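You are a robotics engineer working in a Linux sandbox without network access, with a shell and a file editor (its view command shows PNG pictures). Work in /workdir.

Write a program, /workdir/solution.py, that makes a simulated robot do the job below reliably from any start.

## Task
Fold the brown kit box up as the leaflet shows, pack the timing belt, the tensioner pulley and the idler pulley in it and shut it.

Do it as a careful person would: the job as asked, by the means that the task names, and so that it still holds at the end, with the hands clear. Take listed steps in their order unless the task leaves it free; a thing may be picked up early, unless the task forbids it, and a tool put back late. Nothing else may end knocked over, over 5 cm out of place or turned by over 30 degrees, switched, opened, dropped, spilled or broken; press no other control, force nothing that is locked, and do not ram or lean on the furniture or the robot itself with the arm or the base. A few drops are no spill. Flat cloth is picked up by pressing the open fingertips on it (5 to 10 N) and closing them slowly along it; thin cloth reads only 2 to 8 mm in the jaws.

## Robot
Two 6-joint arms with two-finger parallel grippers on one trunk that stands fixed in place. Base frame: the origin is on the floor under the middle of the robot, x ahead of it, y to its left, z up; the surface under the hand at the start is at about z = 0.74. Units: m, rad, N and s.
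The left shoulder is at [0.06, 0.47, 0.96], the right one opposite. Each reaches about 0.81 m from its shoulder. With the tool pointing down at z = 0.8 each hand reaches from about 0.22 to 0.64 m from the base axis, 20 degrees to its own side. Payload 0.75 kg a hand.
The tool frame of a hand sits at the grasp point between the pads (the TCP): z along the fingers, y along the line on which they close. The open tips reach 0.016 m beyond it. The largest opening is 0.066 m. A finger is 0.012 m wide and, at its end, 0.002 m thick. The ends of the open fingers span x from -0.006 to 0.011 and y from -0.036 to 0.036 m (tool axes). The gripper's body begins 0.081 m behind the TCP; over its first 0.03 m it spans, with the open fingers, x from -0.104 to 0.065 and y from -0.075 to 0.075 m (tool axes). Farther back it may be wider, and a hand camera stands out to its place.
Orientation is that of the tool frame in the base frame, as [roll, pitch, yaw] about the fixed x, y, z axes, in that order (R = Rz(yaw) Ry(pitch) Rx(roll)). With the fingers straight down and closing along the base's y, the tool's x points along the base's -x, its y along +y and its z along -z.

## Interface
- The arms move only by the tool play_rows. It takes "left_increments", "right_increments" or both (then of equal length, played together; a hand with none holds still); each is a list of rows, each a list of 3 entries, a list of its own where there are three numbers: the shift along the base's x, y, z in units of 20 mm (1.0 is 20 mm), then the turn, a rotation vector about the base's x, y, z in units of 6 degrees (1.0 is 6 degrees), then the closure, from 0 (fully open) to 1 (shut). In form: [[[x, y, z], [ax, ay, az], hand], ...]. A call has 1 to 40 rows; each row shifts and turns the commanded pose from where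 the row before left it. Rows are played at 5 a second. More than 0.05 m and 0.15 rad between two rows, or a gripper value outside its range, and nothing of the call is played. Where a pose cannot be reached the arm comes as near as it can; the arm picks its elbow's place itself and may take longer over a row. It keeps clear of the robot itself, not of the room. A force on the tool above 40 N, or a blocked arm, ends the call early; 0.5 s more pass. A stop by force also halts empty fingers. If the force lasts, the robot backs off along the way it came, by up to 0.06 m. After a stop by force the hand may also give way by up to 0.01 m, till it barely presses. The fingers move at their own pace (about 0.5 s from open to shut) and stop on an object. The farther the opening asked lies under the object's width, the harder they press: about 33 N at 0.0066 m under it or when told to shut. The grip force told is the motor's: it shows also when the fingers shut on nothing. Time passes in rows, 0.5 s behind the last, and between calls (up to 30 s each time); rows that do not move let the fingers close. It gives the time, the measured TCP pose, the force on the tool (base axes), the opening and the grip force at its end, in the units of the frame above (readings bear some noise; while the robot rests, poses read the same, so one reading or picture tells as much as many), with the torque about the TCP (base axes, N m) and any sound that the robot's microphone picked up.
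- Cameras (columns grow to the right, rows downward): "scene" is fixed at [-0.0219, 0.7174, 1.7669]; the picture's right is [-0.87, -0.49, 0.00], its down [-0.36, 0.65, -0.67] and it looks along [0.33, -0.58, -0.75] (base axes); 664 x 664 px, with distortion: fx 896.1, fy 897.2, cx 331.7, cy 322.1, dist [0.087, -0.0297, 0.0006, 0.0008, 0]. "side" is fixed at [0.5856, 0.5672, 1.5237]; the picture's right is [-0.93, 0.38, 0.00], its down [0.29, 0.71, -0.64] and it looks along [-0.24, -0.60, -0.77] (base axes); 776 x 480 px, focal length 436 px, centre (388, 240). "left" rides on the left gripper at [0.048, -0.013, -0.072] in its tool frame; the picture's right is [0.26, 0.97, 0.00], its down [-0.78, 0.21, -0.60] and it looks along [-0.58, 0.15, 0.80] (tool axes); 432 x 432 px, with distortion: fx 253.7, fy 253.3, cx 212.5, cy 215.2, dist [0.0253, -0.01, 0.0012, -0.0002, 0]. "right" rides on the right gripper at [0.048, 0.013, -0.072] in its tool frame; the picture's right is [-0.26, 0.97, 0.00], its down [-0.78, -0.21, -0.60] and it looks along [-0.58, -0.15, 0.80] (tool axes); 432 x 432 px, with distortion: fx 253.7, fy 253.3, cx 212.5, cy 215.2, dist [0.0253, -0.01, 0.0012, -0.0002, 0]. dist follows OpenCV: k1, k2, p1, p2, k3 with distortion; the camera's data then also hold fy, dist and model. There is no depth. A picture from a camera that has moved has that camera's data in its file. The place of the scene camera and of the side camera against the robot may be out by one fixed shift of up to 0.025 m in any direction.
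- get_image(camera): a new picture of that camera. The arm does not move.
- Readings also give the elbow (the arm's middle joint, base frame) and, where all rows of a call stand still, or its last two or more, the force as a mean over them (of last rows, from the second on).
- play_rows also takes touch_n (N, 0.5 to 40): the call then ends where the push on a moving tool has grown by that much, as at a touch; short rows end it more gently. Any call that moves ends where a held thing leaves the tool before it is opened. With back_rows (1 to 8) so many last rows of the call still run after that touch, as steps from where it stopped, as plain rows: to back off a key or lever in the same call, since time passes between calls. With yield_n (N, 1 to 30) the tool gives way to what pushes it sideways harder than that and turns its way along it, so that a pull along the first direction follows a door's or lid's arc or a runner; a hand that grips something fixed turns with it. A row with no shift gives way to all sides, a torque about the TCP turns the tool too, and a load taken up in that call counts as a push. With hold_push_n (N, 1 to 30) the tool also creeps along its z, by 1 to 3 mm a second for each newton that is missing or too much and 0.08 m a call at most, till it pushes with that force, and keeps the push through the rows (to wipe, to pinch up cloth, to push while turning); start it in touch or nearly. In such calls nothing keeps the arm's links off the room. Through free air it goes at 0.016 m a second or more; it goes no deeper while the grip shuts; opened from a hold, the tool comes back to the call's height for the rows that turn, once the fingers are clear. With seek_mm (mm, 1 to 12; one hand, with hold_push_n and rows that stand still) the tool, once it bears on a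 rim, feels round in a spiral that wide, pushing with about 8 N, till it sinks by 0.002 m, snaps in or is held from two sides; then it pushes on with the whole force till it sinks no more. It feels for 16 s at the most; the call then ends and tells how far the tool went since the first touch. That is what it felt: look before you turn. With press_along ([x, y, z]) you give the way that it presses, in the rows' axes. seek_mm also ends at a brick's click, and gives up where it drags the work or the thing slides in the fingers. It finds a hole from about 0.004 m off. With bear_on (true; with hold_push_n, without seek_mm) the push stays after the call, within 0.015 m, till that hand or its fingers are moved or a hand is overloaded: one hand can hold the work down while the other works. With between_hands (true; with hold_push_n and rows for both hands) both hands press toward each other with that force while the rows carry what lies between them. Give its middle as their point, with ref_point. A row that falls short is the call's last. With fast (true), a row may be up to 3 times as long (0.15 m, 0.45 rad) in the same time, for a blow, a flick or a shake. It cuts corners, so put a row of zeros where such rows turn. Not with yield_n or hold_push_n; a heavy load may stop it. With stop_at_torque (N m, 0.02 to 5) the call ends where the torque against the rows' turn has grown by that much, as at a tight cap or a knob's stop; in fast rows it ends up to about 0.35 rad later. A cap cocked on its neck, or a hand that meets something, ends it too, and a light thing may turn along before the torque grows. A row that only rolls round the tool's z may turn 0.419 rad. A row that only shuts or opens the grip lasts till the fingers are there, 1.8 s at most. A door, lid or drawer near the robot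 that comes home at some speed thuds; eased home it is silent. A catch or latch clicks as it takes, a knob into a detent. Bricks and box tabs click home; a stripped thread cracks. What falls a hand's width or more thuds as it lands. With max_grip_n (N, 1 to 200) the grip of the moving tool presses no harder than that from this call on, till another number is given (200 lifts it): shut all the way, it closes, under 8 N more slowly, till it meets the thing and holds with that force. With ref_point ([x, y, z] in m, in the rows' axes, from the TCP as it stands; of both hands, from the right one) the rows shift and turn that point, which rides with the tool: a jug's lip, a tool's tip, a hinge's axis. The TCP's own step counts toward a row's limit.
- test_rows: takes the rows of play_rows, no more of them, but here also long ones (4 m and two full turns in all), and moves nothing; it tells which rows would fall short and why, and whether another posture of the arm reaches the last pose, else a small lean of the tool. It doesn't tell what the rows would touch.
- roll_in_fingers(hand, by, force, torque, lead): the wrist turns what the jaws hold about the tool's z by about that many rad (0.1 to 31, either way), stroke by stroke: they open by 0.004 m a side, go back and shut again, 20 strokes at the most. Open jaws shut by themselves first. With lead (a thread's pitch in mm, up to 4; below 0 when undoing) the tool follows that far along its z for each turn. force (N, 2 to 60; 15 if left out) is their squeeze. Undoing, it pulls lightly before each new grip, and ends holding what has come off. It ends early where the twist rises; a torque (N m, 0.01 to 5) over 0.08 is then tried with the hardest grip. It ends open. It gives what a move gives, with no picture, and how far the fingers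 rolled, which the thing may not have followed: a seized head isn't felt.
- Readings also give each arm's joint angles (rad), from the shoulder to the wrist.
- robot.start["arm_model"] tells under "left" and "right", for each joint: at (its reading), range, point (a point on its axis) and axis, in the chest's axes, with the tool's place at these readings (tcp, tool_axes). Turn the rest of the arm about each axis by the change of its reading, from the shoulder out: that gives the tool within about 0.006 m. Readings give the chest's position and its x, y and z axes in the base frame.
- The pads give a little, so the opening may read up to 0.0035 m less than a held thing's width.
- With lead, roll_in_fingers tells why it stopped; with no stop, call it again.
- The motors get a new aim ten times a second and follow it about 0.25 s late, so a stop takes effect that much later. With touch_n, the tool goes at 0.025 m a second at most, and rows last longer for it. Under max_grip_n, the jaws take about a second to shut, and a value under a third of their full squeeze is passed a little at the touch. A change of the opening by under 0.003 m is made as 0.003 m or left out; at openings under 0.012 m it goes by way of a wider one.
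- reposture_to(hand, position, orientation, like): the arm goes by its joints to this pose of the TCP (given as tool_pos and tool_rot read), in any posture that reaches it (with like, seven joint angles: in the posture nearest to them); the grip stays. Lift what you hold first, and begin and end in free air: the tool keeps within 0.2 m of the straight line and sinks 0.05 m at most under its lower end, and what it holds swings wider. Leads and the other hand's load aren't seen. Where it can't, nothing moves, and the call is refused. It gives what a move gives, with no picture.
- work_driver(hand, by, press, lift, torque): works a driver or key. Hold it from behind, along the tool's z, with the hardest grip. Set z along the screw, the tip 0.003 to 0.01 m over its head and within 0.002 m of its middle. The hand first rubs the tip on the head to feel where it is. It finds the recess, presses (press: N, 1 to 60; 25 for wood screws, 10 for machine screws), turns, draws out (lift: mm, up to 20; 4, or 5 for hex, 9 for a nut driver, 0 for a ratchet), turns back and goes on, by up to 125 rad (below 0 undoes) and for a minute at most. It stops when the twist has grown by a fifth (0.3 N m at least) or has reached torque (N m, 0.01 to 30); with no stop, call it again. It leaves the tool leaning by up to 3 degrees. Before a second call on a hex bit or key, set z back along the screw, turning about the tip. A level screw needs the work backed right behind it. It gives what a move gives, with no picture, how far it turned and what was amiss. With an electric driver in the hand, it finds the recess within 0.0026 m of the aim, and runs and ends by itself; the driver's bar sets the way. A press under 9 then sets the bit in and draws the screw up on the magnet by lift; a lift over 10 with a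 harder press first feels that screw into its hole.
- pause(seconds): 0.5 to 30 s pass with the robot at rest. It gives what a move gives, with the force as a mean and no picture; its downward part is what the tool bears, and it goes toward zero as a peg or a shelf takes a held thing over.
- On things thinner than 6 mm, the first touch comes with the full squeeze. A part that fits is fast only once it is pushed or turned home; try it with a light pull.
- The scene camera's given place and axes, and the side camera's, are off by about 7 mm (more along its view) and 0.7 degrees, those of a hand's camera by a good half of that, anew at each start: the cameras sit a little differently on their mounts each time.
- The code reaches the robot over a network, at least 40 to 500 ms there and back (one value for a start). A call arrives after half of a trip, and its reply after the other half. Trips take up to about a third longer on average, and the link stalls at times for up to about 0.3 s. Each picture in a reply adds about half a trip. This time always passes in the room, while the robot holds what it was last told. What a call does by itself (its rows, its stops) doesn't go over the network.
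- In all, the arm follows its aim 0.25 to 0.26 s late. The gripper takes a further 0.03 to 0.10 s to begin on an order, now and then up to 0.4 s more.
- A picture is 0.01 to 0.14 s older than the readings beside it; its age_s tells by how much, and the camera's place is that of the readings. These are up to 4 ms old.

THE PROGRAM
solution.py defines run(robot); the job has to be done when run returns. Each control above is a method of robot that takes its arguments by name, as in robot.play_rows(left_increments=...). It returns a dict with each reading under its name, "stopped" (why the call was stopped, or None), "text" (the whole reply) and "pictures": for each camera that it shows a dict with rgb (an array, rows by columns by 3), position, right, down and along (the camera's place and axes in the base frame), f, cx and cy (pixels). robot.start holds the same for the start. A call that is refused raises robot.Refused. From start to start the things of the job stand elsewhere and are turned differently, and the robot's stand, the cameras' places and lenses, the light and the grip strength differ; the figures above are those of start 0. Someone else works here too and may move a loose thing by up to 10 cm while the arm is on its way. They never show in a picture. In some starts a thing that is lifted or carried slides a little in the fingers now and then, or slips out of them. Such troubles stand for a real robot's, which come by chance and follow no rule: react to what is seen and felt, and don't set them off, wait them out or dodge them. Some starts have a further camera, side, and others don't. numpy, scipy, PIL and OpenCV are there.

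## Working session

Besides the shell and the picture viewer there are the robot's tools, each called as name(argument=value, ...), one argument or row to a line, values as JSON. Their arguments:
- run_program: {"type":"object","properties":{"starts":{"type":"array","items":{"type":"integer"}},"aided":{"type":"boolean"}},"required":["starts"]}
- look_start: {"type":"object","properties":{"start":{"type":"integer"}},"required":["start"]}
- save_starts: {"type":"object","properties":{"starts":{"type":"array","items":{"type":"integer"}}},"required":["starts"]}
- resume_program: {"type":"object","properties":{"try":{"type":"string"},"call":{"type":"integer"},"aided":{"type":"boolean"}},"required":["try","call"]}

Start 0 reads:
t: 0.0
left_tool_pos: [0.3415, 0.0879, 0.9888]
left_tool_rot: [3.124, -0.016, 3.136]
left_contact_force: [0.0, -0.1, 0.6]
left_ft_torque: [0.0, -0.02, 0.01]
left_finger_gap: 0.066
left_grip_force: 0.1
left_joint angles: [0.935, 0.433, 0.0, 1.201, 0.002, 1.532, 0.93]
left_elbow: [0.167, 0.325, 1.207]
right_tool_pos: [0.4753, -0.3252, 0.9823]
right_tool_rot: [-3.135, -0.019, -3.14]
right_contact_force: [-0.7, 0.4, 0.7]
right_ft_torque: [0.04, 0.0, 0.07]
right_finger_gap: 0.066
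right_grip_force: 0.1
right_joint angles: [0.335, 0.307, 0.0, 1.417, 0.0, 1.438, 0.333]
right_elbow: [0.1991, -0.421, 1.2279]
chest position: [-0.0001, 0.0001, 0.9601]
chest axes: [[1.0, -0.0004, 0.0], [0.0004, 1.0, 0.0], [0.0, 0.0, 1.0]]
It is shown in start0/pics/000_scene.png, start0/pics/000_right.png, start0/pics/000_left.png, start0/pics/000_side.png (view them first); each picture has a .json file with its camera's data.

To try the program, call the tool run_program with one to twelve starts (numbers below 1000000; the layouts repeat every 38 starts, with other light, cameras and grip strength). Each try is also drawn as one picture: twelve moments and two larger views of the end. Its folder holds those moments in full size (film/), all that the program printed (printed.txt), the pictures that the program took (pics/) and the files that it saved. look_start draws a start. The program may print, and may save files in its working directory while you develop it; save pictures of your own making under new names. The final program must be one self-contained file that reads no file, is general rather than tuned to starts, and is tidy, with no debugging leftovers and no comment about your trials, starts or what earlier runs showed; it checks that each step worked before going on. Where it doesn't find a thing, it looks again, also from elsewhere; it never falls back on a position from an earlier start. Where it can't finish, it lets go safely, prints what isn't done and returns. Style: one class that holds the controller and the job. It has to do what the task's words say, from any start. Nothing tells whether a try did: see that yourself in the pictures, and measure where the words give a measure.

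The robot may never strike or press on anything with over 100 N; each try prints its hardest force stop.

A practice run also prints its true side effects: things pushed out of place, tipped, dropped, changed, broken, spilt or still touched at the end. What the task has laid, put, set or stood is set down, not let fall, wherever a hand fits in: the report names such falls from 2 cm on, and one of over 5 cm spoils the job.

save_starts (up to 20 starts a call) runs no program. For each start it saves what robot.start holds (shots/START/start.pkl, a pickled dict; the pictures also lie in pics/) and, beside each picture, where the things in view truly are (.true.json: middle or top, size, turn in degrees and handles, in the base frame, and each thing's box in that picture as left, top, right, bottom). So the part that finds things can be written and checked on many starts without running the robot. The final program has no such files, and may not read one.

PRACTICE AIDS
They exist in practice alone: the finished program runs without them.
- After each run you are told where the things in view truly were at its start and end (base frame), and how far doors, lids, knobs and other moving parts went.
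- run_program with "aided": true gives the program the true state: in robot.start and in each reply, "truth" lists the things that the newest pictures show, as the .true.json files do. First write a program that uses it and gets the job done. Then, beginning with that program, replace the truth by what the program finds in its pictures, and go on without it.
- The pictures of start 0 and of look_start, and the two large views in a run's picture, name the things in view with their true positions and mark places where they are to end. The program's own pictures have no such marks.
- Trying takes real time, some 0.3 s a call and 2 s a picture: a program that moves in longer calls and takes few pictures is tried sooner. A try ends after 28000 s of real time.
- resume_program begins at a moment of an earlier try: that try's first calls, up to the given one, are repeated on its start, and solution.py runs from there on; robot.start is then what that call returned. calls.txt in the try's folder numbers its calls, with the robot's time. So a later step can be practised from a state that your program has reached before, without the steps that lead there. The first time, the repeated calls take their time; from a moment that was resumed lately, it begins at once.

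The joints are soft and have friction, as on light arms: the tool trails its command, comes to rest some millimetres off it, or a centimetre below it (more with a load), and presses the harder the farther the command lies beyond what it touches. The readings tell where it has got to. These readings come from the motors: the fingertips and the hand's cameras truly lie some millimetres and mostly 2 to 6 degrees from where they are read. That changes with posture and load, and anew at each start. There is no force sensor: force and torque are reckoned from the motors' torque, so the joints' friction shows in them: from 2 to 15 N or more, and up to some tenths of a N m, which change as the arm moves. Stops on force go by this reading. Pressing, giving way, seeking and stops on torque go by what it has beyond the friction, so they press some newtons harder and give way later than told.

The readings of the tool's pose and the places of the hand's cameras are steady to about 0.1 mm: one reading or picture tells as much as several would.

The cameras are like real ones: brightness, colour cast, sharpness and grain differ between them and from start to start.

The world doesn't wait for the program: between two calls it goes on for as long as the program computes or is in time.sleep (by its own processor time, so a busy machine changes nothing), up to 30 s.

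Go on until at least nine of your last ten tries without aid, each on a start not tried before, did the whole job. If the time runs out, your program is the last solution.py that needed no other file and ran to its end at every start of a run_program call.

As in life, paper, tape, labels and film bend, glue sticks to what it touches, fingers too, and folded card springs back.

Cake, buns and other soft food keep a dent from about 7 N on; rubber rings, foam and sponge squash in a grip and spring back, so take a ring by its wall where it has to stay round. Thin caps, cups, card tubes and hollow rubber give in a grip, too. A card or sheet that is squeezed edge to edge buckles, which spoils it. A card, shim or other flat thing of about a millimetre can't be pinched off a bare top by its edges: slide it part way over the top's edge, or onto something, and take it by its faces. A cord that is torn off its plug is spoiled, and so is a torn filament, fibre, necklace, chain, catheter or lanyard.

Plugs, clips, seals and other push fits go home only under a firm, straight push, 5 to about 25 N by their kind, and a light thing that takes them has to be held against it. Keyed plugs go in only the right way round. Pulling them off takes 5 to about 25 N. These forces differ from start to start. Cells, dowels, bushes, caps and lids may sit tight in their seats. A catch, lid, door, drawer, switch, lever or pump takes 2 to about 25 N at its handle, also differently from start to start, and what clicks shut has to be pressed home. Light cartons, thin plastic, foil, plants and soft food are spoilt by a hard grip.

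```bash
cd /workdir; ls -laR . | head -60; cat start0/pics/*.json; nproc; free -g; python3 -c "import cv2, scipy, numpy; print(cv2.__version__, scipy.__version__, numpy.__version__)"
```

```text
.:
total 16
drwxr-xr-x  4 agent agent 4096 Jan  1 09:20 .
drwxr-xr-x 22 root  root  4096 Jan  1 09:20 ..
drwxr-xr-x  2 agent agent 4096 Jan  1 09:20 pics
drwxr-xr-x  3 agent agent 4096 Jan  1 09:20 start0

./pics:
total 8
drwxr-xr-x 2 agent agent 4096 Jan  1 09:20 .
drwxr-xr-x 4 agent agent 4096 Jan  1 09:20 ..

./start0:
total 12
drwxr-xr-x 3 agent agent 4096 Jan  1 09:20 .
drwxr-xr-x 4 agent agent 4096 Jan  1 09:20 ..
drwxr-xr-x 2 agent agent 4096 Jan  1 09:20 pics

./start0/pics:
total 1644
drwxr-xr-x 2 agent agent   4096 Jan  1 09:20 .
drwxr-xr-x 3 agent agent   4096 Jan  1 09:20 ..
-rw-r--r-- 1 agent agent    274 Jan  1  1970 000_left.json
-rw-r--r-- 1 agent agent 262270 Jan  1  1970 000_left.png
-rw-r--r-- 1 agent agent    275 Jan  1  1970 000_right.json
-rw-r--r-- 1 agent agent 237437 Jan  1  1970 000_right.png
-rw-r--r-- 1 agent agent    275 Jan  1  1970 000_scene.json
-rw-r--r-- 1 agent agent 580401 Jan  1  1970 000_scene.png
-rw-r--r-- 1 agent agent    198 Jan  1  1970 000_side.json
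-rw-r--r-- 1 agent agent 570834 Jan  1  1970 000_side.png
{"position": [0.2942, 0.0746, 1.0619], "right": [-0.2513, 0.9677, 0.019], "down": [0.7857, 0.1925, 0.5879], "along": [0.5652, 0.1626, -0.8087], "f": 253.7, "cx": 212.5, "cy": 215.2, "fy": 253.3, "dist": [0.0253, -0.01, 0.0012, -0.0002, 0], "model": "radial", "age_s": 0.026}{"position": [0.4293, -0.3114, 1.0559], "right": [0.2539, 0.9671, -0.014], "down": [0.7879, -0.1985, 0.5829], "along": [0.561, -0.159, -0.8124], "f": 253.7, "cx": 212.5, "cy": 215.2, "fy": 253.3, "dist": [0.0253, -0.01, 0.0012, -0.0002, 0], "model": "radial", "age_s": 0.039}{"position": [-0.0219, 0.7174, 1.7669], "right": [-0.8718, -0.4899, 0.0], "down": [-0.365, 0.6495, -0.667], "along": [0.3268, -0.5815, -0.7451], "f": 896.1, "cx": 331.7, "cy": 322.1, "fy": 897.2, "dist": [0.087, -0.0297, 0.0006, 0.0008, 0], "model": "radial", "age_s": 0.022}{"position": [0.5856, 0.5672, 1.5237], "right": [-0.9262, 0.3771, 0.0], "down": [0.2886, 0.7089, -0.6436], "along": [-0.2427, -0.5961, -0.7653], "f": 435.9, "cx": 388.0, "cy": 240.0, "age_s": 0.023}2
               total        used        free      shared  buff/cache   available
Mem:               3           0           3           0           0           3
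Swap:              0           0           0
4.12.0 1.16.1 2.3.5
```

View /workdir/start0/pics/000_scene.png

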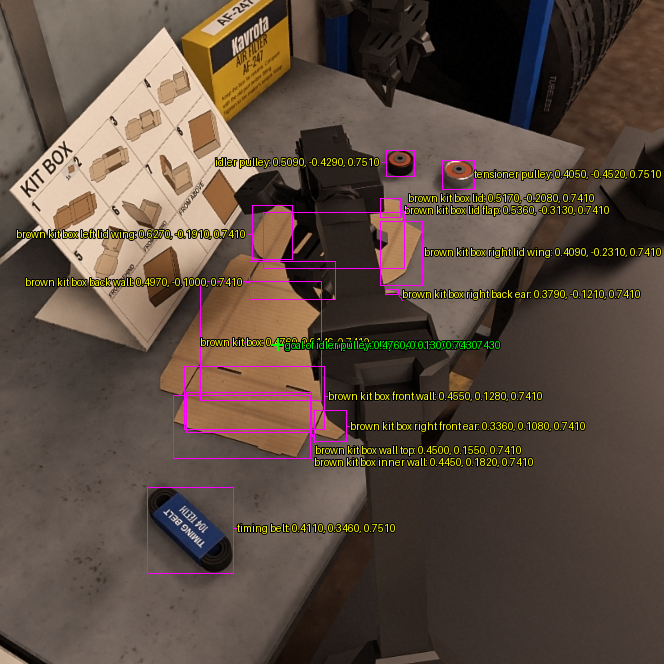

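View /workdir/start0/pics/000_side.png

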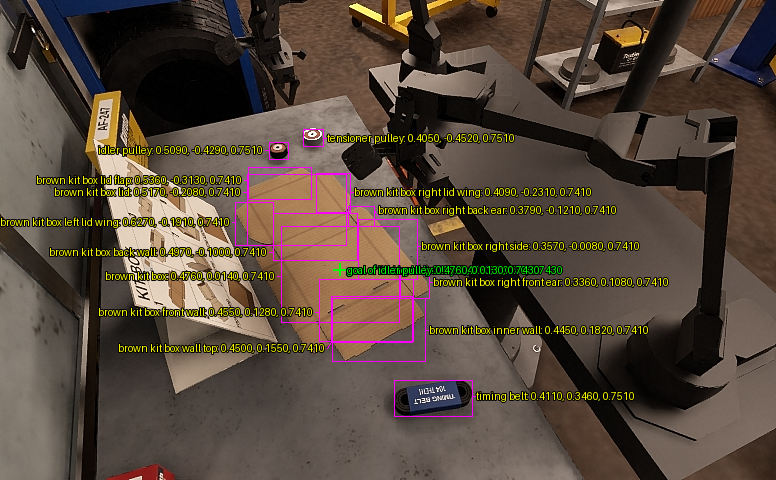

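View /workdir/start0/pics/000_left.png

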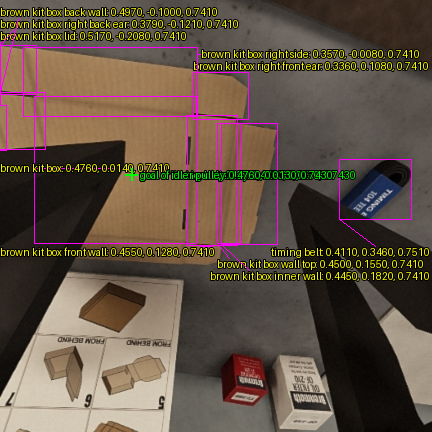

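View /workdir/start0/pics/000_right.png

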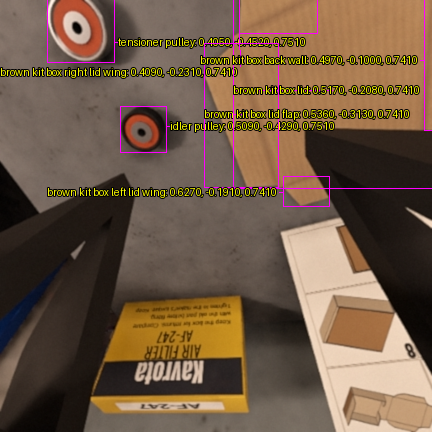

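save_starts(
  starts=[0,1,2,3,4,5,6,7,8,9,10,11,12,13,14,15,16,17,18,19],
)

```text
shots/0: start.pkl, pics/000_scene.true.json, pics/000_right.true.json, pics/000_left.true.json, pics/000_side.true.json
shots/1: start.pkl, pics/000_scene.true.json, pics/000_right.true.json, pics/000_left.true.json, pics/000_side.true.json
shots/2: start.pkl, pics/000_scene.true.json, pics/000_right.true.json, pics/000_left.true.json, pics/000_side.true.json
shots/3: start.pkl, pics/000_scene.true.json, pics/000_right.true.json, pics/000_left.true.json, pics/000_side.true.json
shots/4: start.pkl, pics/000_scene.true.json, pics/000_right.true.json, pics/000_left.true.json, pics/000_side.true.json
shots/5: start.pkl, pics/000_scene.true.json, pics/000_right.true.json, pics/000_left.true.json, pics/000_side.true.json
shots/6: start.pkl, pics/000_scene.true.json, pics/000_right.true.json, pics/000_left.true.json, pics/000_side.true.json
shots/7: start.pkl, pics/000_scene.true.json, pics/000_right.true.json, pics/000_left.true.json, pics/000_side.true.json
shots/8: start.pkl, pics/000_scene.true.json, pics/000_right.true.json, pics/000_left.true.json, pics/000_side.true.json
shots/9: start.pkl, pics/000_scene.true.json, pics/000_right.true.json, pics/000_left.true.json, pics/000_side.true.json
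shots/10: start.pkl, pics/000_scene.true.json, pics/000_right.true.json, pics/000_left.true.json, pics/000_side.true.json
shots/11: start.pkl, pics/000_scene.true.json, pics/000_right.true.json, pics/000_left.true.json, pics/000_side.true.json
shots/12: start.pkl, pics/000_scene.true.json, pics/000_right.true.json, pics/000_left.true.json, pics/000_side.true.json
shots/13: start.pkl, pics/000_scene.true.json, pics/000_right.true.json, pics/000_left.true.json, pics/000_side.true.json
shots/14: start.pkl, pics/000_scene.true.json, pics/000_right.true.json, pics/000_left.true.json, pics/000_side.true.json
shots/15: start.pkl, pics/000_scene.true.json, pics/000_right.true.json, pics/000_left.true.json, pics/000_side.true.json
shots/16: start.pkl, pics/000_scene.true.json, pics/000_right.true.json, pics/000_left.true.json, pics/000_side.true.json
shots/17: start.pkl, pics/000_scene.true.json, pics/000_right.true.json, pics/000_left.true.json, pics/000_side.true.json
shots/18: start.pkl, pics/000_scene.true.json, pics/000_right.true.json, pics/000_left.true.json, pics/000_side.true.json
shots/19: start.pkl, pics/000_scene.true.json, pics/000_right.true.json, pics/000_left.true.json, pics/000_side.true.json
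```

save_starts(
  starts=[20,21,22,23,24,25,26,27,28,29,30,31,32,33,34,35,36,37],
)

```text
shots/20: start.pkl, pics/000_scene.true.json, pics/000_right.true.json, pics/000_left.true.json, pics/000_side.true.json
shots/21: start.pkl, pics/000_scene.true.json, pics/000_right.true.json, pics/000_left.true.json, pics/000_side.true.json
shots/22: start.pkl, pics/000_scene.true.json, pics/000_right.true.json, pics/000_left.true.json, pics/000_side.true.json
shots/23: start.pkl, pics/000_scene.true.json, pics/000_right.true.json, pics/000_left.true.json, pics/000_side.true.json
shots/24: start.pkl, pics/000_scene.true.json, pics/000_right.true.json, pics/000_left.true.json, pics/000_side.true.json
shots/25: start.pkl, pics/000_scene.true.json, pics/000_right.true.json, pics/000_left.true.json, pics/000_side.true.json
shots/26: start.pkl, pics/000_scene.true.json, pics/000_right.true.json, pics/000_left.true.json, pics/000_side.true.json
shots/27: start.pkl, pics/000_scene.true.json, pics/000_right.true.json, pics/000_left.true.json, pics/000_side.true.json
shots/28: start.pkl, pics/000_scene.true.json, pics/000_right.true.json, pics/000_left.true.json, pics/000_side.true.json
shots/29: start.pkl, pics/000_scene.true.json, pics/000_right.true.json, pics/000_left.true.json, pics/000_side.true.json
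shots/30: start.pkl, pics/000_scene.true.json, pics/000_right.true.json, pics/000_left.true.json, pics/000_side.true.json
shots/31: start.pkl, pics/000_scene.true.json, pics/000_right.true.json, pics/000_left.true.json, pics/000_side.true.json
shots/32: start.pkl, pics/000_scene.true.json, pics/000_right.true.json, pics/000_left.true.json, pics/000_side.true.json
shots/33: start.pkl, pics/000_scene.true.json, pics/000_right.true.json, pics/000_left.true.json, pics/000_side.true.json
shots/34: start.pkl, pics/000_scene.true.json, pics/000_right.true.json, pics/000_left.true.json, pics/000_side.true.json
shots/35: start.pkl, pics/000_scene.true.json, pics/000_right.true.json, pics/000_left.true.json, pics/000_side.true.json
shots/36: start.pkl, pics/000_scene.true.json, pics/000_right.true.json, pics/000_left.true.json, pics/000_side.true.json
shots/37: start.pkl, pics/000_scene.true.json, pics/000_right.true.json, pics/000_left.true.json, pics/000_side.true.json
```

```bash
cd /workdir; ls shots/0 shots/0/pics; cat shots/0/pics/000_side.true.json; python3 -c "
import pickle
d=pickle.load(open('shots/0/start.pkl','rb'))
for k,v in d.items():
    if k=='pictures':
        for c,p in v.items(): print(c,{a:(b if a!='rgb' else b.shape) for a,b in p.items()})
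    else: print(k,':',v)
"
```

```text
shots/0:
pics
start.pkl

shots/0/pics:
000_left.json
000_left.png
000_left.true.json
000_right.json
000_right.png
000_right.true.json
000_scene.json
000_scene.png
000_scene.true.json
000_side.json
000_side.png
000_side.true.json
{"time_s": 0.0, "things": [{"name": "brown kit box", "centre": [0.476, 0.014, 0.741], "size": [0.193, 0.183, 0.003], "yaw": -170.0, "tilt": 0, "foot_top_z": [0.74, 0.743], "box": [281, 226, 399, 322]}, {"name": "timing belt", "centre": [0.411, 0.346, 0.751], "size": [0.137, 0.043, 0.022], "yaw": -13.0, "tilt": 0, "foot_top_z": [0.74, 0.762], "box": [394, 380, 472, 416]}, {"name": "brown kit box inside", "top": [0.476, 0.013, 0.743], "size": [0.166, 0.146], "yaw": -170.0}, {"name": "tensioner pulley", "centre": [0.405, -0.452, 0.751], "size": [0.054, 0.054, 0.022], "yaw": 7.0, "tilt": 0, "foot_top_z": [0.74, 0.762], "box": [303, 129, 323, 146]}, {"name": "idler pulley", "centre": [0.509, -0.429, 0.751], "size": [0.048, 0.048, 0.022], "yaw": -142.0, "tilt": 0, "foot_top_z": [0.74, 0.762], "box": [269, 142, 288, 159]}, {"name": "brown kit box lid flap", "centre": [0.536, -0.313, 0.741], "handles": [[0.539, -0.325, 0.741]], "moves": "turns", "axis": [-0.98, -0.18, 0.0], "pivot": [0.533, -0.293, 0.741], "now": 0.0, "shut_open": [90.0, 0.0], "box": [248, 167, 311, 199]}, {"name": "brown kit box right front ear", "centre": [0.336, 0.108, 0.741], "handles": [[0.336, 0.131, 0.741]], "moves": "turns", "axis": [0.98, 0.18, 0.0], "pivot": [0.341, 0.079, 0.741], "now": -0.0, "shut_open": [90.0, 0.0], "box": [400, 269, 429, 298]}, {"name": "brown kit box right lid wing", "centre": [0.409, -0.231, 0.741], "handles": [[0.398, -0.245, 0.741]], "moves": "turns", "axis": [-0.18, 0.98, 0.0], "pivot": [0.427, -0.225, 0.741], "now":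 0.0, "shut_open": [90.0, 0.0], "box": [316, 173, 350, 212]}, {"name": "brown kit box right side", "centre": [0.357, -0.008, 0.741], "moves": "turns", "axis": [-0.18, 0.98, 0.0], "pivot": [0.381, -0.003, 0.741], "now": 0.0, "shut_open": [90.0, 0.0], "box": [358, 219, 417, 279]}, {"name": "brown kit box lid", "centre": [0.517, -0.208, 0.741], "moves": "turns", "axis": [-0.98, -0.18, 0.0], "pivot": [0.501, -0.123, 0.741], "now": 0.0, "shut_open": [90.0, 0.0], "box": [247, 174, 346, 245]}, {"name": "brown kit box front wall", "centre": [0.455, 0.128, 0.741], "moves": "turns", "axis": [0.98, 0.18, 0.0], "pivot": [0.459, 0.104, 0.741], "now": -0.0, "shut_open": [90.0, 0.0], "box": [319, 279, 413, 341]}, {"name": "brown kit box wall top", "centre": [0.45, 0.155, 0.741], "moves": "turns", "axis": [0.98, 0.18, 0.0], "pivot": [0.451, 0.152, 0.741], "now": -0.0, "shut_open": [90.0, 0.0], "box": [331, 296, 412, 342]}, {"name": "brown kit box inner wall", "centre": [0.445, 0.182, 0.741], "handles": [[0.442, 0.197, 0.741]], "moves": "turns", "axis": [0.98, 0.18, 0.0], "pivot": [0.45, 0.158, 0.741], "now": 0.0, "shut_open": [90.0, 0.0], "box": [332, 298, 425, 361]}, {"name": "brown kit box left lid wing", "centre": [0.627, -0.191, 0.741], "handles": [[0.642, -0.2, 0.741]], "moves": "turns", "axis": [0.18, -0.98, 0.0], "pivot": [0.608, -0.192, 0.741], "now": 0.0, "shut_open": [90.0, 0.0], "box": [235, 202, 273, 245]}, {"name": "brown kit box right back ear", "centre": [0.379, -0.121, 0.741], "handles": [[0.386, -0.14, 0.741]], "moves": "turns", "axis": [-0.98, -0.18, 0.0], "pivot": [0.373, -0.094, 0.741], "now": 0.0, "shut_open": [90.0, 0.0], "box": [348, 206, 374, 226]}, {"name": "brown kit box back wall", "centre": [0.497, -0.1, 0.741], "moves": "turns", "axis": [-0.98, -0.18, 0.0],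 "pivot": [0.493, -0.076, 0.741], "now": -0.0, "shut_open": [90.0, 0.0], "box": [273, 213, 357, 260]}]}stopped : None
text : t: 0.0
left_tool_pos: [0.3415, 0.0879, 0.9888]
left_tool_rot: [3.124, -0.016, 3.136]
left_contact_force: [0.0, -0.1, 0.6]
left_ft_torque: [0.0, -0.02, 0.01]
left_finger_gap: 0.066
left_grip_force: 0.1
left_joint angles: [0.935, 0.433, 0.0, 1.201, 0.002, 1.532, 0.93]
left_elbow: [0.167, 0.325, 1.207]
right_tool_pos: [0.4753, -0.3252, 0.9823]
right_tool_rot: [-3.135, -0.019, -3.14]
right_contact_force: [-0.7, 0.4, 0.7]
right_ft_torque: [0.04, 0.0, 0.07]
right_finger_gap: 0.066
right_grip_force: 0.1
right_joint angles: [0.335, 0.307, 0.0, 1.417, 0.0, 1.438, 0.333]
right_elbow: [0.1991, -0.421, 1.2279]
chest position: [-0.0001, 0.0001, 0.9601]
chest axes: [[1.0, -0.0004, 0.0], [0.0004, 1.0, 0.0], [0.0, 0.0, 1.0]]
t : 0.0
left_tool_pos : [0.3415, 0.0879, 0.9888]
left_tool_rot : [3.124, -0.016, 3.136]
left_contact_force : [0.0, -0.1, 0.6]
left_ft_torque : [0.0, -0.02, 0.01]
left_finger_gap : 0.066
left_grip_force : 0.1
left_joint angles : [0.935, 0.433, 0.0, 1.201, 0.002, 1.532, 0.93]
left_elbow : [0.167, 0.325, 1.207]
right_tool_pos : [0.4753, -0.3252, 0.9823]
right_tool_rot : [-3.135, -0.019, -3.14]
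right_contact_force : [-0.7, 0.4, 0.7]
right_ft_torque : [0.04, 0.0, 0.07]
right_finger_gap : 0.066
right_grip_force : 0.1
right_joint angles : [0.335, 0.307, 0.0, 1.417, 0.0, 1.438, 0.333]
right_elbow : [0.1991, -0.421, 1.2279]
chest position : [-0.0001, 0.0001, 0.9601]
chest axes : [[1.0, -0.0004, 0.0], [0.0004, 1.0, 0.0], [0.0, 0.0, 1.0]]
scene {'position': array([-0.0219,  0.7174,  1.7669]), 'right': array([-0.8718, -0.4899,  0.    ]), 'down': array([-0.365 ,  0.6495, -0.667 ]), 'along': array([ 0.3268, -0.5815, -0.7451]), 'f': 896.1, 'cx': 331.7, 'cy': 322.1, 'fy': 897.2, 'dist': array([ 0.087 , -0.0297,  0.0006,  0.0008,  0.    ]), 'model': 'radial', 'age_s': 0.022, 'rgb': (664, 664, 3)}
right {'position': array([ 0.4293, -0.3114,  1.0559]), 'right': array([ 0.2539,  0.9671, -0.014 ]), 'down': array([ 0.7879, -0.1985,  0.5829]), 'along': array([ 0.561 , -0.159 , -0.8124]), 'f': 253.7, 'cx': 212.5, 'cy': 215.2, 'fy': 253.3, 'dist': array([ 0.0253, -0.01  ,  0.0012, -0.0002,  0.    ]), 'model': 'radial', 'age_s': 0.039, 'rgb': (432, 432, 3)}
left {'position': array([0.2942, 0.0746, 1.0619]), 'right': array([-0.2513,  0.9677,  0.019 ]), 'down': array([0.7857, 0.1925, 0.5879]), 'along': array([ 0.5652,  0.1626, -0.8087]), 'f': 253.7, 'cx': 212.5, 'cy': 215.2, 'fy': 253.3, 'dist': array([ 0.0253, -0.01  ,  0.0012, -0.0002,  0.    ]), 'model': 'radial', 'age_s': 0.026, 'rgb': (432, 432, 3)}
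side {'position': array([0.5856, 0.5672, 1.5237]), 'right': array([-0.9262,  0.3771,  0.    ]), 'down': array([ 0.2886,  0.7089, -0.6436]), 'along': array([-0.2427, -0.5961, -0.7653]), 'f': 435.9, 'cx': 388.0, 'cy': 240.0, 'age_s': 0.023, 'rgb': (480, 776, 3)}
arm_model : {'left': {'at': [0.9348, 0.43267, 0.0, 1.20061, 0.00192, 1.53188, 0.92939], 'range': [[-3.05433, 3.05433], [-1.81514, 1.22173], [0.0, 0.0], [0.03491, 3.10669], [-3.05433, 3.05433], [-1.8326, 2.19911], [-3.05433, 3.05433]], 'point': [[0.06, 0.47, -0.048], [0.06, 0.47, 0.0], [0.06, 0.47, 0.0], [0.1668, 0.3253, 0.2474], [0.2854, 0.1647, 0.2349], [0.3447, 0.0844, 0.2286], [0.3431, 0.0863, 0.1239]], 'axis': [[0.0, 0.0, -1.0], [0.8045, 0.594, 0.0], [0.0, 0.0, 0.0], [0.8045, 0.594, 0.0], [-0.5929, 0.8029, 0.0626], [0.8044, 0.5941, -0.0019], [0.0156, -0.0179, 0.9997]], 'slides': [False, False, False, False, False, False, False], 'tcp': [0.3417, 0.088, 0.0289], 'tool_axes': [[-0.9999, 0.0043, 0.0149], [0.0045, 0.9998, 0.0178], [-0.0148, 0.0179, -0.9997]]}, 'right': {'at': [0.3358, 0.30753, 0.0, 1.41633, 0.0, 1.43902, 0.33266], 'range': [[-3.05433, 3.05433], [-1.81514, 1.22173], [0.0, 0.0], [0.03491, 3.10669], [-3.05433, 3.05433], [-1.8326, 2.19911], [-3.05433, 3.05433]], 'point': [[0.06, -0.47, -0.0481], [0.06, -0.47, 0.0], [0.06, -0.47, 0.0], [0.1993, -0.4214, 0.2679], [0.386, -0.3562, 0.2374], [0.4793, -0.3237, 0.2221], [0.4772, -0.3244, 0.1174]], 'axis': [[0.0, 0.0, 1.0], [-0.3295, 0.9442, 0.0], [0.0, 0.0, 0.0], [-0.3295, 0.9442, 0.0], [0.9331, 0.3256, -0.1525], [-0.3295, 0.9442, 0.0], [-0.0201, -0.007, -0.9998]], 'slides': [False, False, False, False, False, False, False], 'tcp': [0.4753, -0.3251, 0.0224], 'tool_axes': [[-0.9998, -0.0022, 0.0193], [-0.0024, 1.0, -0.007], [-0.0193, -0.007, -0.9998]]}}
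```

```bash
cd /workdir; mkdir -p tools v; cat > tools/summ.py <<'E'
import json,pickle,numpy as np
for s in range(38):
    T={}
    for c in ['scene','side','left','right']:
        try:
            for t in json.load(open(f'shots/{s}/pics/000_{c}.true.json'))['things']: T[t['name']]=t
        except Exception as e: pass
    d=pickle.load(open(f'shots/{s}/start.pkl','rb'))
    b=T.get('brown kit box',{})
    print(s,list(d['pictures'].keys()), b.get('centre'),b.get('size'),b.get('yaw'),T.get('brown kit box inside',{}).get('size'))
    for n in T:
        if not n.startswith('brown'): print('     ',n,T[n].get('centre'),T[n].get('size'),T[n].get('yaw'))
    print('     ',np.round(d['pictures']['scene']['position'],2), d['pictures']['scene']['rgb'].shape, np.round(d['pictures']['side']['position'],2), d['left_tool_pos'],d['right_tool_pos'])
E
python3 tools/summ.py
```

```text
0 ['scene', 'right', 'left', 'side'] [0.476, 0.014, 0.741] [0.193, 0.183, 0.003] -170.0 [0.166, 0.146]
      timing belt [0.411, 0.346, 0.751] [0.137, 0.043, 0.022] -13.0
      tensioner pulley [0.405, -0.452, 0.751] [0.054, 0.054, 0.022] 7.0
      idler pulley [0.509, -0.429, 0.751] [0.048, 0.048, 0.022] -142.0
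      [-0.02  0.72  1.77] (664, 664, 3) [0.59 0.57 1.52] [0.3415, 0.0879, 0.9888] [0.4753, -0.3252, 0.9823]
1 ['scene', 'right', 'left', 'side'] [0.435, -0.091, 0.741] [0.193, 0.183, 0.003] -3.0 [0.166, 0.146]
      timing belt [0.381, 0.353, 0.751] [0.137, 0.043, 0.022] -1.0
      tensioner pulley [0.606, -0.284, 0.751] [0.054, 0.054, 0.022] -124.0
      idler pulley [0.423, -0.333, 0.751] [0.048, 0.048, 0.022] -152.0
      [0.28 0.68 1.47] (664, 664, 3) [ 0.76 -0.49  1.57] [0.2838, 0.0569, 1.0497] [0.3536, -0.2224, 0.9927]
2 ['scene', 'right', 'left', 'side'] [0.447, -0.045, 0.741] [0.193, 0.183, 0.003] -6.0 [0.166, 0.146]
      timing belt [0.485, 0.386, 0.751] [0.137, 0.043, 0.022] 173.0
      tensioner pulley [0.649, -0.363, 0.751] [0.054, 0.054, 0.022] 113.0
      idler pulley [0.515, -0.373, 0.751] [0.048, 0.048, 0.022] 180.0
      [0.82 0.39 1.65] (664, 664, 3) [0.07 0.32 1.65] [0.3479, 0.0568, 0.9997] [0.4495, -0.2806, 0.9926]
3 ['scene', 'right', 'left', 'side'] [0.371, -0.074, 0.741] [0.193, 0.183, 0.003] -6.0 [0.166, 0.146]
      timing belt [0.531, 0.393, 0.751] [0.137, 0.043, 0.022] -143.0
      tensioner pulley [0.572, -0.406, 0.751] [0.054, 0.054, 0.022] -153.0
      idler pulley [0.272, -0.353, 0.751] [0.048, 0.048, 0.022] 99.0
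      [-0.26  0.6   1.93] (664, 664, 3) [ 0.76 -0.45  1.65] [0.3508, 0.0364, 1.0018] [0.3517, -0.2261, 1.0566]
4 ['scene', 'right', 'left', 'side'] [0.396, -0.035, 0.741] [0.193, 0.183, 0.003] -1.0 [0.166, 0.146]
      timing belt [0.674, 0.403, 0.751] [0.137, 0.043, 0.022] -91.0
      tensioner pulley [0.603, -0.294, 0.751] [0.054, 0.054, 0.022] -123.0
      idler pulley [0.453, -0.418, 0.751] [0.048, 0.048, 0.022] -69.0
      [ 0.32 -0.79  1.5 ] (664, 664, 3) [ 0.21 -1.51  1.76] [0.345, 0.0776, 1.0363] [0.363, -0.2061, 1.0263]
5 ['scene', 'right', 'left', 'side'] [0.406, -0.017, 0.741] [0.193, 0.183, 0.003] 38.0 [0.166, 0.146]
      timing belt [0.408, 0.455, 0.751] [0.137, 0.043, 0.022] 27.0
      tensioner pulley [0.33, -0.367, 0.751] [0.054, 0.054, 0.022] 99.0
      idler pulley [0.363, -0.282, 0.751] [0.048, 0.048, 0.022] -40.0
      [-0.06  0.47  1.58] (664, 664, 3) [ 0.82 -0.36  1.59] [0.3269, 0.1347, 0.9954] [0.3677, -0.2482, 1.0031]
6 ['scene', 'right', 'left', 'side'] [0.412, 0.09, 0.741] [0.193, 0.183, 0.003] -179.0 [0.166, 0.146]
      timing belt [0.415, 0.409, 0.751] [0.137, 0.043, 0.022] 99.0
      tensioner pulley [0.536, -0.352, 0.751] [0.054, 0.054, 0.022] 179.0
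      idler pulley [0.369, -0.46, 0.751] [0.048, 0.048, 0.022] 14.0
      [-0.23 -0.64  1.88] (664, 664, 3) [0.01 0.8  1.87] [0.2786, 0.0796, 1.0613] [0.4329, -0.282, 1.0108]
7 ['scene', 'right', 'left', 'side'] [0.451, 0.035, 0.741] [0.193, 0.183, 0.003] -6.0 [0.166, 0.146]
      timing belt [0.524, 0.504, 0.751] [0.137, 0.043, 0.022] -153.0
      tensioner pulley [0.493, -0.288, 0.751] [0.054, 0.054, 0.022] 147.0
      idler pulley [0.549, -0.434, 0.751] [0.048, 0.048, 0.022] -54.0
      [0.05 0.77 1.44] (664, 664, 3) [-0.08  1.03  2.24] [0.263, 0.1217, 1.0688] [0.2673, -0.1099, 1.0685]
8 ['scene', 'right', 'left', 'side'] [0.337, 0.019, 0.741] [0.193, 0.183, 0.003] -3.0 [0.166, 0.146]
      timing belt [0.38, 0.419, 0.751] [0.137, 0.043, 0.022] -5.0
      tensioner pulley [0.34, -0.332, 0.751] [0.054, 0.054, 0.022] -90.0
      idler pulley [0.44, -0.428, 0.751] [0.048, 0.048, 0.022] -48.0
      [0.16 0.71 1.47] (664, 664, 3) [-0.03  1.4   1.74] [0.3425, 0.0864, 1.01] [0.3166, -0.1568, 1.0535]
9 ['scene', 'right', 'left', 'side'] [0.425, 0.013, 0.741] [0.193, 0.183, 0.003] 27.0 [0.166, 0.146]
      timing belt [0.417, 0.412, 0.751] [0.137, 0.043, 0.022] 21.0
      tensioner pulley [0.523, -0.279, 0.751] [0.054, 0.054, 0.022] -48.0
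      idler pulley [0.653, -0.186, 0.751] [0.048, 0.048, 0.022] -81.0
      [0.7  1.05 1.58] (664, 664, 3) [-0.07  0.96  1.58] [0.3684, 0.1961, 0.9887] [0.319, -0.152, 1.0545]
10 ['scene', 'right', 'left', 'side'] [0.416, -0.051, 0.741] [0.193, 0.183, 0.003] 30.0 [0.166, 0.146]
      timing belt [0.364, 0.335, 0.751] [0.137, 0.043, 0.022] -174.0
      tensioner pulley [0.491, -0.366, 0.751] [0.054, 0.054, 0.022] -6.0
      idler pulley [0.583, -0.363, 0.751] [0.048, 0.048, 0.022] 50.0
      [ 0.17 -0.73  1.36] (664, 664, 3) [0.85 0.55 1.38] [0.3429, 0.083, 0.9698] [0.3393, -0.2441, 1.0387]
11 ['scene', 'right', 'left', 'side'] [0.482, -0.074, 0.741] [0.193, 0.183, 0.003] 17.0 [0.166, 0.146]
      timing belt [0.527, 0.468, 0.751] [0.137, 0.043, 0.022] 132.0
      tensioner pulley [0.627, -0.38, 0.751] [0.054, 0.054, 0.022] -148.0
      idler pulley [0.558, -0.278, 0.751] [0.048, 0.048, 0.022] -7.0
      [0.19 0.7  1.54] (664, 664, 3) [-0.06  1.2   2.04] [0.2805, 0.0706, 1.0589] [0.4027, -0.2506, 0.9977]
12 ['scene', 'right', 'left', 'side'] [0.428, -0.091, 0.741] [0.193, 0.183, 0.003] 8.0 [0.166, 0.146]
      timing belt [0.449, 0.417, 0.751] [0.137, 0.043, 0.022] -124.0
      tensioner pulley [0.518, -0.346, 0.751] [0.054, 0.054, 0.022] 107.0
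      idler pulley [0.482, -0.466, 0.751] [0.048, 0.048, 0.022] -140.0
      [-0.41  0.78  2.19] (664, 664, 3) [ 0.83 -0.45  1.63] [0.2822, 0.0637, 1.0696] [0.409, -0.2727, 1.0435]
13 ['scene', 'right', 'left', 'side'] [0.397, -0.019, 0.741] [0.193, 0.183, 0.003] -2.0 [0.166, 0.146]
      timing belt [0.386, 0.394, 0.752] [0.137, 0.043, 0.022] -81.0
      tensioner pulley [0.565, -0.297, 0.751] [0.054, 0.054, 0.022] 34.0
      idler pulley [0.375, -0.354, 0.751] [0.048, 0.048, 0.022] 100.0
      [0.13 1.09 1.52] (664, 664, 3) [ 0.56 -0.71  1.34] [0.3444, 0.0795, 1.0276] [0.3753, -0.1817, 0.996]
14 ['scene', 'right', 'left', 'side'] [0.427, -0.13, 0.741] [0.193, 0.183, 0.003] -1.0 [0.166, 0.146]
      timing belt [0.65, 0.315, 0.751] [0.137, 0.043, 0.022] 164.0
      tensioner pulley [0.504, -0.461, 0.751] [0.054, 0.054, 0.022] -132.0
      idler pulley [0.365, -0.394, 0.751] [0.048, 0.048, 0.022] 67.0
      [0.43 0.75 1.42] (664, 664, 3) [0.01 0.95 2.22] [0.2884, 0.0157, 1.0379] [0.468, -0.3487, 1.0063]
15 ['scene', 'right', 'left', 'side'] [0.397, -0.103, 0.741] [0.193, 0.183, 0.003] 10.0 [0.166, 0.146]
      timing belt [0.491, 0.392, 0.751] [0.137, 0.043, 0.022] -40.0
      tensioner pulley [0.565, -0.469, 0.751] [0.054, 0.054, 0.022] 73.0
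      idler pulley [0.461, -0.386, 0.751] [0.048, 0.048, 0.022] 86.0
      [ 0.09 -1.09  1.59] (664, 664, 3) [ 0.77 -0.69  1.47] [0.2854, 0.0474, 1.0397] [0.3279, -0.2586, 1.0265]
16 ['scene', 'right', 'left', 'side'] [0.386, -0.24, 0.741] [0.193, 0.183, 0.003] -2.0 [0.166, 0.146]
      timing belt [0.342, 0.301, 0.751] [0.137, 0.043, 0.022] -8.0
      tensioner pulley [0.61, -0.498, 0.751] [0.054, 0.054, 0.022] -176.0
      idler pulley [0.335, -0.484, 0.751] [0.048, 0.048, 0.022] 49.0
      [-0.07  0.54  1.95] (664, 664, 3) [ 0.91 -0.85  1.82] [0.2843, -0.0412, 0.9404] [0.3766, -0.4273, 0.9675]
17 ['scene', 'right', 'left', 'side'] [0.411, -0.035, 0.741] [0.193, 0.183, 0.003] -3.0 [0.166, 0.146]
      timing belt [0.411, 0.461, 0.751] [0.137, 0.043, 0.022] -74.0
      tensioner pulley [0.439, -0.447, 0.751] [0.054, 0.054, 0.022] -109.0
      idler pulley [0.462, -0.324, 0.751] [0.048, 0.048, 0.022] -73.0
      [-0.48 -0.8   2.12] (664, 664, 3) [-0.5   0.96  2.03] [0.3444, 0.0748, 0.9706] [0.3423, -0.2404, 1.0583]
18 ['scene', 'right', 'left', 'side'] [0.412, -0.082, 0.741] [0.193, 0.183, 0.003] 38.0 [0.166, 0.146]
      timing belt [0.585, 0.3, 0.751] [0.137, 0.043, 0.022] 87.0
      tensioner pulley [0.631, -0.323, 0.751] [0.054, 0.054, 0.022] -107.0
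      idler pulley [0.438, -0.425, 0.751] [0.048, 0.048, 0.022] -75.0
      [0.17 0.68 1.43] (664, 664, 3) [-0.02  1.32  1.77] [0.2873, 0.0285, 1.0622] [0.3571, -0.2169, 1.0437]
19 ['scene', 'right', 'left', 'side'] [0.462, -0.157, 0.741] [0.193, 0.183, 0.003] 17.0 [0.166, 0.146]
      timing belt [0.388, 0.336, 0.751] [0.137, 0.043, 0.022] -96.0
      tensioner pulley [0.451, -0.527, 0.751] [0.054, 0.054, 0.022] 162.0
      idler pulley [0.349, -0.403, 0.751] [0.048, 0.048, 0.022] 151.0
      [ 0.02 -1.43  1.87] (664, 664, 3) [ 0.83 -0.43  1.68] [0.2865, -0.0215, 0.9735] [0.3452, -0.4153, 1.0701]
20 ['scene', 'right', 'left', 'side'] [0.397, 0.009, 0.741] [0.193, 0.183, 0.003] 24.0 [0.166, 0.146]
      timing belt [0.632, 0.473, 0.751] [0.137, 0.043, 0.022] -92.0
      tensioner pulley [0.557, -0.3, 0.751] [0.054, 0.054, 0.022] -161.0
      idler pulley [0.369, -0.287, 0.751] [0.048, 0.048, 0.022] -12.0
      [0.13 0.89 1.4 ] (664, 664, 3) [ 0.32 -0.72  1.39] [0.3914, 0.1435, 0.97] [0.3281, -0.1304, 1.0463]
21 ['scene', 'right', 'left', 'side'] [0.478, -0.055, 0.741] [0.193, 0.183, 0.003] 14.0 [0.166, 0.146]
      timing belt [0.395, 0.34, 0.751] [0.137, 0.043, 0.022] -174.0
      tensioner pulley [0.539, -0.335, 0.751] [0.054, 0.054, 0.022] 137.0
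      idler pulley [0.507, -0.5, 0.751] [0.048, 0.048, 0.022] 119.0
      [-0.38  0.65  2.18] (664, 664, 3) [ 0.   -0.51  1.61] [0.3451, 0.0738, 0.9956] [0.445, -0.3514, 1.0413]
22 ['scene', 'right', 'left', 'side'] [0.453, -0.187, 0.741] [0.193, 0.183, 0.003] -9.0 [0.166, 0.146]
      timing belt [0.4, 0.347, 0.751] [0.137, 0.043, 0.022] 2.0
      tensioner pulley [0.535, -0.458, 0.751] [0.054, 0.054, 0.022] 12.0
      idler pulley [0.283, -0.369, 0.751] [0.048, 0.048, 0.022] -1.0
      [ 0.18 -1.14  1.52] (664, 664, 3) [-0.91 -2.1   2.24] [0.3518, 0.026, 0.9948] [0.3269, -0.4016, 1.0301]
23 ['scene', 'right', 'left', 'side'] [0.462, -0.088, 0.741] [0.193, 0.183, 0.003] 5.0 [0.166, 0.146]
      timing belt [0.468, 0.366, 0.751] [0.137, 0.043, 0.022] -163.0
      tensioner pulley [0.52, -0.33, 0.751] [0.054, 0.054, 0.022] -45.0
      idler pulley [0.64, -0.288, 0.751] [0.048, 0.048, 0.022] -43.0
      [ 0.34 -0.71  1.31] (664, 664, 3) [ 0.2  -1.35  1.67] [0.3442, 0.078, 1.0029] [0.3128, -0.1648, 1.039]
24 ['scene', 'right', 'left', 'side'] [0.414, -0.063, 0.741] [0.193, 0.183, 0.003] 4.0 [0.166, 0.146]
      timing belt [0.396, 0.461, 0.751] [0.137, 0.043, 0.022] -39.0
      tensioner pulley [0.549, -0.358, 0.751] [0.054, 0.054, 0.022] 178.0
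      idler pulley [0.418, -0.332, 0.751] [0.048, 0.048, 0.022] -115.0
      [0.84 0.61 1.5 ] (664, 664, 3) [-0.16  1.1   2.1 ] [0.3443, 0.0758, 0.999] [0.3422, -0.2393, 1.0226]
25 ['scene', 'right', 'left', 'side'] [0.472, -0.012, 0.741] [0.193, 0.183, 0.003] 12.0 [0.166, 0.146]
      timing belt [0.543, 0.419, 0.751] [0.137, 0.043, 0.022] 147.0
      tensioner pulley [0.418, -0.326, 0.751] [0.054, 0.054, 0.022] 89.0
      idler pulley [0.653, -0.174, 0.751] [0.048, 0.048, 0.022] 88.0
      [-0.05 -1.04  2.09] (664, 664, 3) [ 0.68 -0.6   1.53] [0.3395, 0.0989, 1.0192] [0.2637, -0.1197, 1.0659]
26 ['scene', 'right', 'left', 'side'] [0.443, -0.057, 0.741] [0.193, 0.183, 0.003] 10.0 [0.166, 0.146]
      timing belt [0.543, 0.422, 0.751] [0.137, 0.043, 0.022] 149.0
      tensioner pulley [0.447, -0.324, 0.751] [0.054, 0.054, 0.022] -60.0
      idler pulley [0.483, -0.472, 0.751] [0.048, 0.048, 0.022] 79.0
      [0.46 1.1  1.6 ] (664, 664, 3) [-0.09  1.33  1.82] [0.346, 0.071, 1.0209] [0.3549, -0.2205, 1.062]
27 ['scene', 'right', 'left', 'side'] [0.428, -0.155, 0.741] [0.193, 0.183, 0.003] 1.0 [0.166, 0.146]
      timing belt [0.475, 0.335, 0.751] [0.137, 0.043, 0.022] 139.0
      tensioner pulley [0.589, -0.551, 0.751] [0.054, 0.054, 0.022] 10.0
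      idler pulley [0.48, -0.472, 0.751] [0.048, 0.048, 0.022] 77.0
      [0.72 0.93 1.66] (664, 664, 3) [-0.43  1.5   2.19] [0.3522, -0.0059, 0.9695] [0.4241, -0.3774, 0.9973]
28 ['scene', 'right', 'left', 'side'] [0.451, 0.019, 0.741] [0.193, 0.183, 0.003] 179.0 [0.166, 0.146]
      timing belt [0.513, 0.352, 0.751] [0.137, 0.043, 0.022] 62.0
      tensioner pulley [0.412, -0.47, 0.751] [0.054, 0.054, 0.022] -178.0
      idler pulley [0.532, -0.422, 0.751] [0.048, 0.048, 0.022] 115.0
      [ 0.23 -0.79  1.38] (664, 664, 3) [ 0.03 -1.4   1.76] [0.3466, 0.0635, 0.9644] [0.3033, -0.1816, 1.0669]
29 ['scene', 'right', 'left', 'side'] [0.407, 0.063, 0.741] [0.193, 0.183, 0.003] -168.0 [0.166, 0.146]
      timing belt [0.453, 0.44, 0.751] [0.137, 0.043, 0.022] -13.0
      tensioner pulley [0.506, -0.424, 0.751] [0.054, 0.054, 0.022] -118.0
      idler pulley [0.373, -0.327, 0.751] [0.048, 0.048, 0.022] -103.0
      [-0.23 -1.32  1.73] (664, 664, 3) [0.13 0.77 1.36] [0.3409, 0.0924, 1.0088] [0.3787, -0.1742, 0.9767]
30 ['scene', 'right', 'left', 'side'] [0.436, -0.037, 0.741] [0.193, 0.183, 0.003] 17.0 [0.166, 0.146]
      timing belt [0.462, 0.484, 0.751] [0.137, 0.043, 0.022] 32.0
      tensioner pulley [0.693, -0.299, 0.751] [0.054, 0.054, 0.022] 76.0
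      idler pulley [0.342, -0.342, 0.751] [0.048, 0.048, 0.022] 65.0
      [0.21 0.77 1.52] (664, 664, 3) [ 0.79 -0.4   1.62] [0.3433, 0.082, 0.9738] [0.3786, -0.1738, 0.9869]
31 ['scene', 'right', 'left', 'side'] [0.454, -0.068, 0.741] [0.193, 0.183, 0.003] -6.0 [0.166, 0.146]
      timing belt [0.425, 0.416, 0.751] [0.137, 0.043, 0.022] 10.0
      tensioner pulley [0.566, -0.381, 0.751] [0.054, 0.054, 0.022] -123.0
      idler pulley [0.348, -0.396, 0.751] [0.048, 0.048, 0.022] -105.0
      [0.24 0.78 1.37] (664, 664, 3) [0.83 0.66 1.34] [0.3494, 0.0516, 1.019] [0.4263, -0.2995, 0.9839]
32 ['scene', 'right', 'left', 'side'] [0.432, -0.096, 0.741] [0.193, 0.183, 0.003] 4.0 [0.166, 0.146]
      timing belt [0.392, 0.415, 0.751] [0.137, 0.043, 0.022] 135.0
      tensioner pulley [0.693, -0.211, 0.751] [0.054, 0.054, 0.022] -9.0
      idler pulley [0.418, -0.334, 0.751] [0.048, 0.048, 0.022] -78.0
      [0.1  0.74 1.41] (664, 664, 3) [ 0.87 -0.32  1.62] [0.2838, 0.0548, 1.0484] [0.397, -0.299, 1.0398]
33 ['scene', 'right', 'left', 'side'] [0.441, -0.081, 0.741] [0.193, 0.183, 0.003] 26.0 [0.166, 0.146]
      timing belt [0.644, 0.442, 0.751] [0.137, 0.043, 0.022] -99.0
      tensioner pulley [0.301, -0.341, 0.751] [0.054, 0.054, 0.022] 129.0
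      idler pulley [0.605, -0.296, 0.751] [0.048, 0.048, 0.022] -113.0
      [0.71 0.9  1.88] (664, 664, 3) [-0.02  0.99  1.71] [0.3366, 0.1078, 1.0238] [0.4004, -0.2204, 1.0075]
34 ['scene', 'right', 'left', 'side'] [0.424, -0.199, 0.741] [0.193, 0.183, 0.003] 12.0 [0.166, 0.146]
      timing belt [0.448, 0.366, 0.751] [0.137, 0.043, 0.022] 127.0
      tensioner pulley [0.529, -0.491, 0.751] [0.054, 0.054, 0.022] 116.0
      idler pulley [0.432, -0.443, 0.751] [0.048, 0.048, 0.022] -100.0
      [-0.09  0.44  1.52] (664, 664, 3) [-0.5   0.83  2.01] [0.3518, 0.0289, 1.0185] [0.3165, -0.4096, 1.0001]
35 ['scene', 'right', 'left', 'side'] [0.432, 0.006, 0.741] [0.193, 0.183, 0.003] 160.0 [0.166, 0.146]
      timing belt [0.56, 0.5, 0.751] [0.137, 0.043, 0.022] -67.0
      tensioner pulley [0.455, -0.364, 0.751] [0.054, 0.054, 0.022] 130.0
      idler pulley [0.634, -0.261, 0.751] [0.048, 0.048, 0.022] -114.0
      [0.06 1.06 1.7 ] (664, 664, 3) [-0.18  1.68  2.31] [0.267, 0.1134, 1.0745] [0.366, -0.2006, 0.9984]
36 ['scene', 'right', 'left', 'side'] [0.442, -0.122, 0.741] [0.193, 0.183, 0.003] -8.0 [0.166, 0.146]
      timing belt [0.431, 0.331, 0.751] [0.137, 0.043, 0.022] 157.0
      tensioner pulley [0.429, -0.473, 0.751] [0.054, 0.054, 0.022] -104.0
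      idler pulley [0.274, -0.435, 0.751] [0.048, 0.048, 0.022] 135.0
      [-0.59  0.73  2.08] (664, 664, 3) [ 0.03 -1.07  1.66] [0.3516, -0.0002, 0.9685] [0.3413, -0.2962, 1.0348]
37 ['scene', 'right', 'left', 'side'] [0.444, 0.036, 0.741] [0.193, 0.183, 0.003] -9.0 [0.166, 0.146]
      timing belt [0.348, 0.41, 0.751] [0.137, 0.043, 0.022] -119.0
      tensioner pulley [0.687, -0.267, 0.751] [0.054, 0.054, 0.022] -111.0
      idler pulley [0.514, -0.337, 0.751] [0.048, 0.048, 0.022] 130.0
      [ 0.27 -1.17  2.02] (664, 664, 3) [ 0.61 -0.66  1.45] [0.3782, 0.1754, 0.9692] [0.3817, -0.1676, 0.9865]
```

```bash
cd /workdir; cat > tools/mont.py <<'E'
import sys,cv2,numpy as np
def mont(files,out,cols,w=None):
    ims=[cv2.imread(f) if isinstance(f,str) else f for f in files]
    if w: ims=[cv2.resize(i,(w,int(i.shape[0]*w/i.shape[1])),interpolation=cv2.INTER_AREA if w<i.shape[1] else cv2.INTER_CUBIC) for i in ims]
    H=max(i.shape[0] for i in ims);W=max(i.shape[1] for i in ims)
    rows=(len(ims)+cols-1)//cols
    M=np.zeros((rows*H,cols*W,3),np.uint8)
    for k,i in enumerate(ims):
        M[k//cols*H:k//cols*H+i.shape[0],k%cols*W:k%cols*W+i.shape[1]]=i
    cv2.imwrite(out,M)
if __name__=='__main__':
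    mont(sys.argv[4:],sys.argv[1],int(sys.argv[2]),int(sys.argv[3]) or None)
E
python3 tools/mont.py v/a.png 4 480 $(for s in 0 1 2 3 4 5 6 7 8 9 10 11; do echo shots/$s/pics/000_scene.png; done)
python3 tools/mont.py v/b.png 3 640 $(for s in 0 1 2 3 4 5 6 7 8 9 10 11; do echo shots/$s/pics/000_side.png; done)
```

```text
(no output)
```

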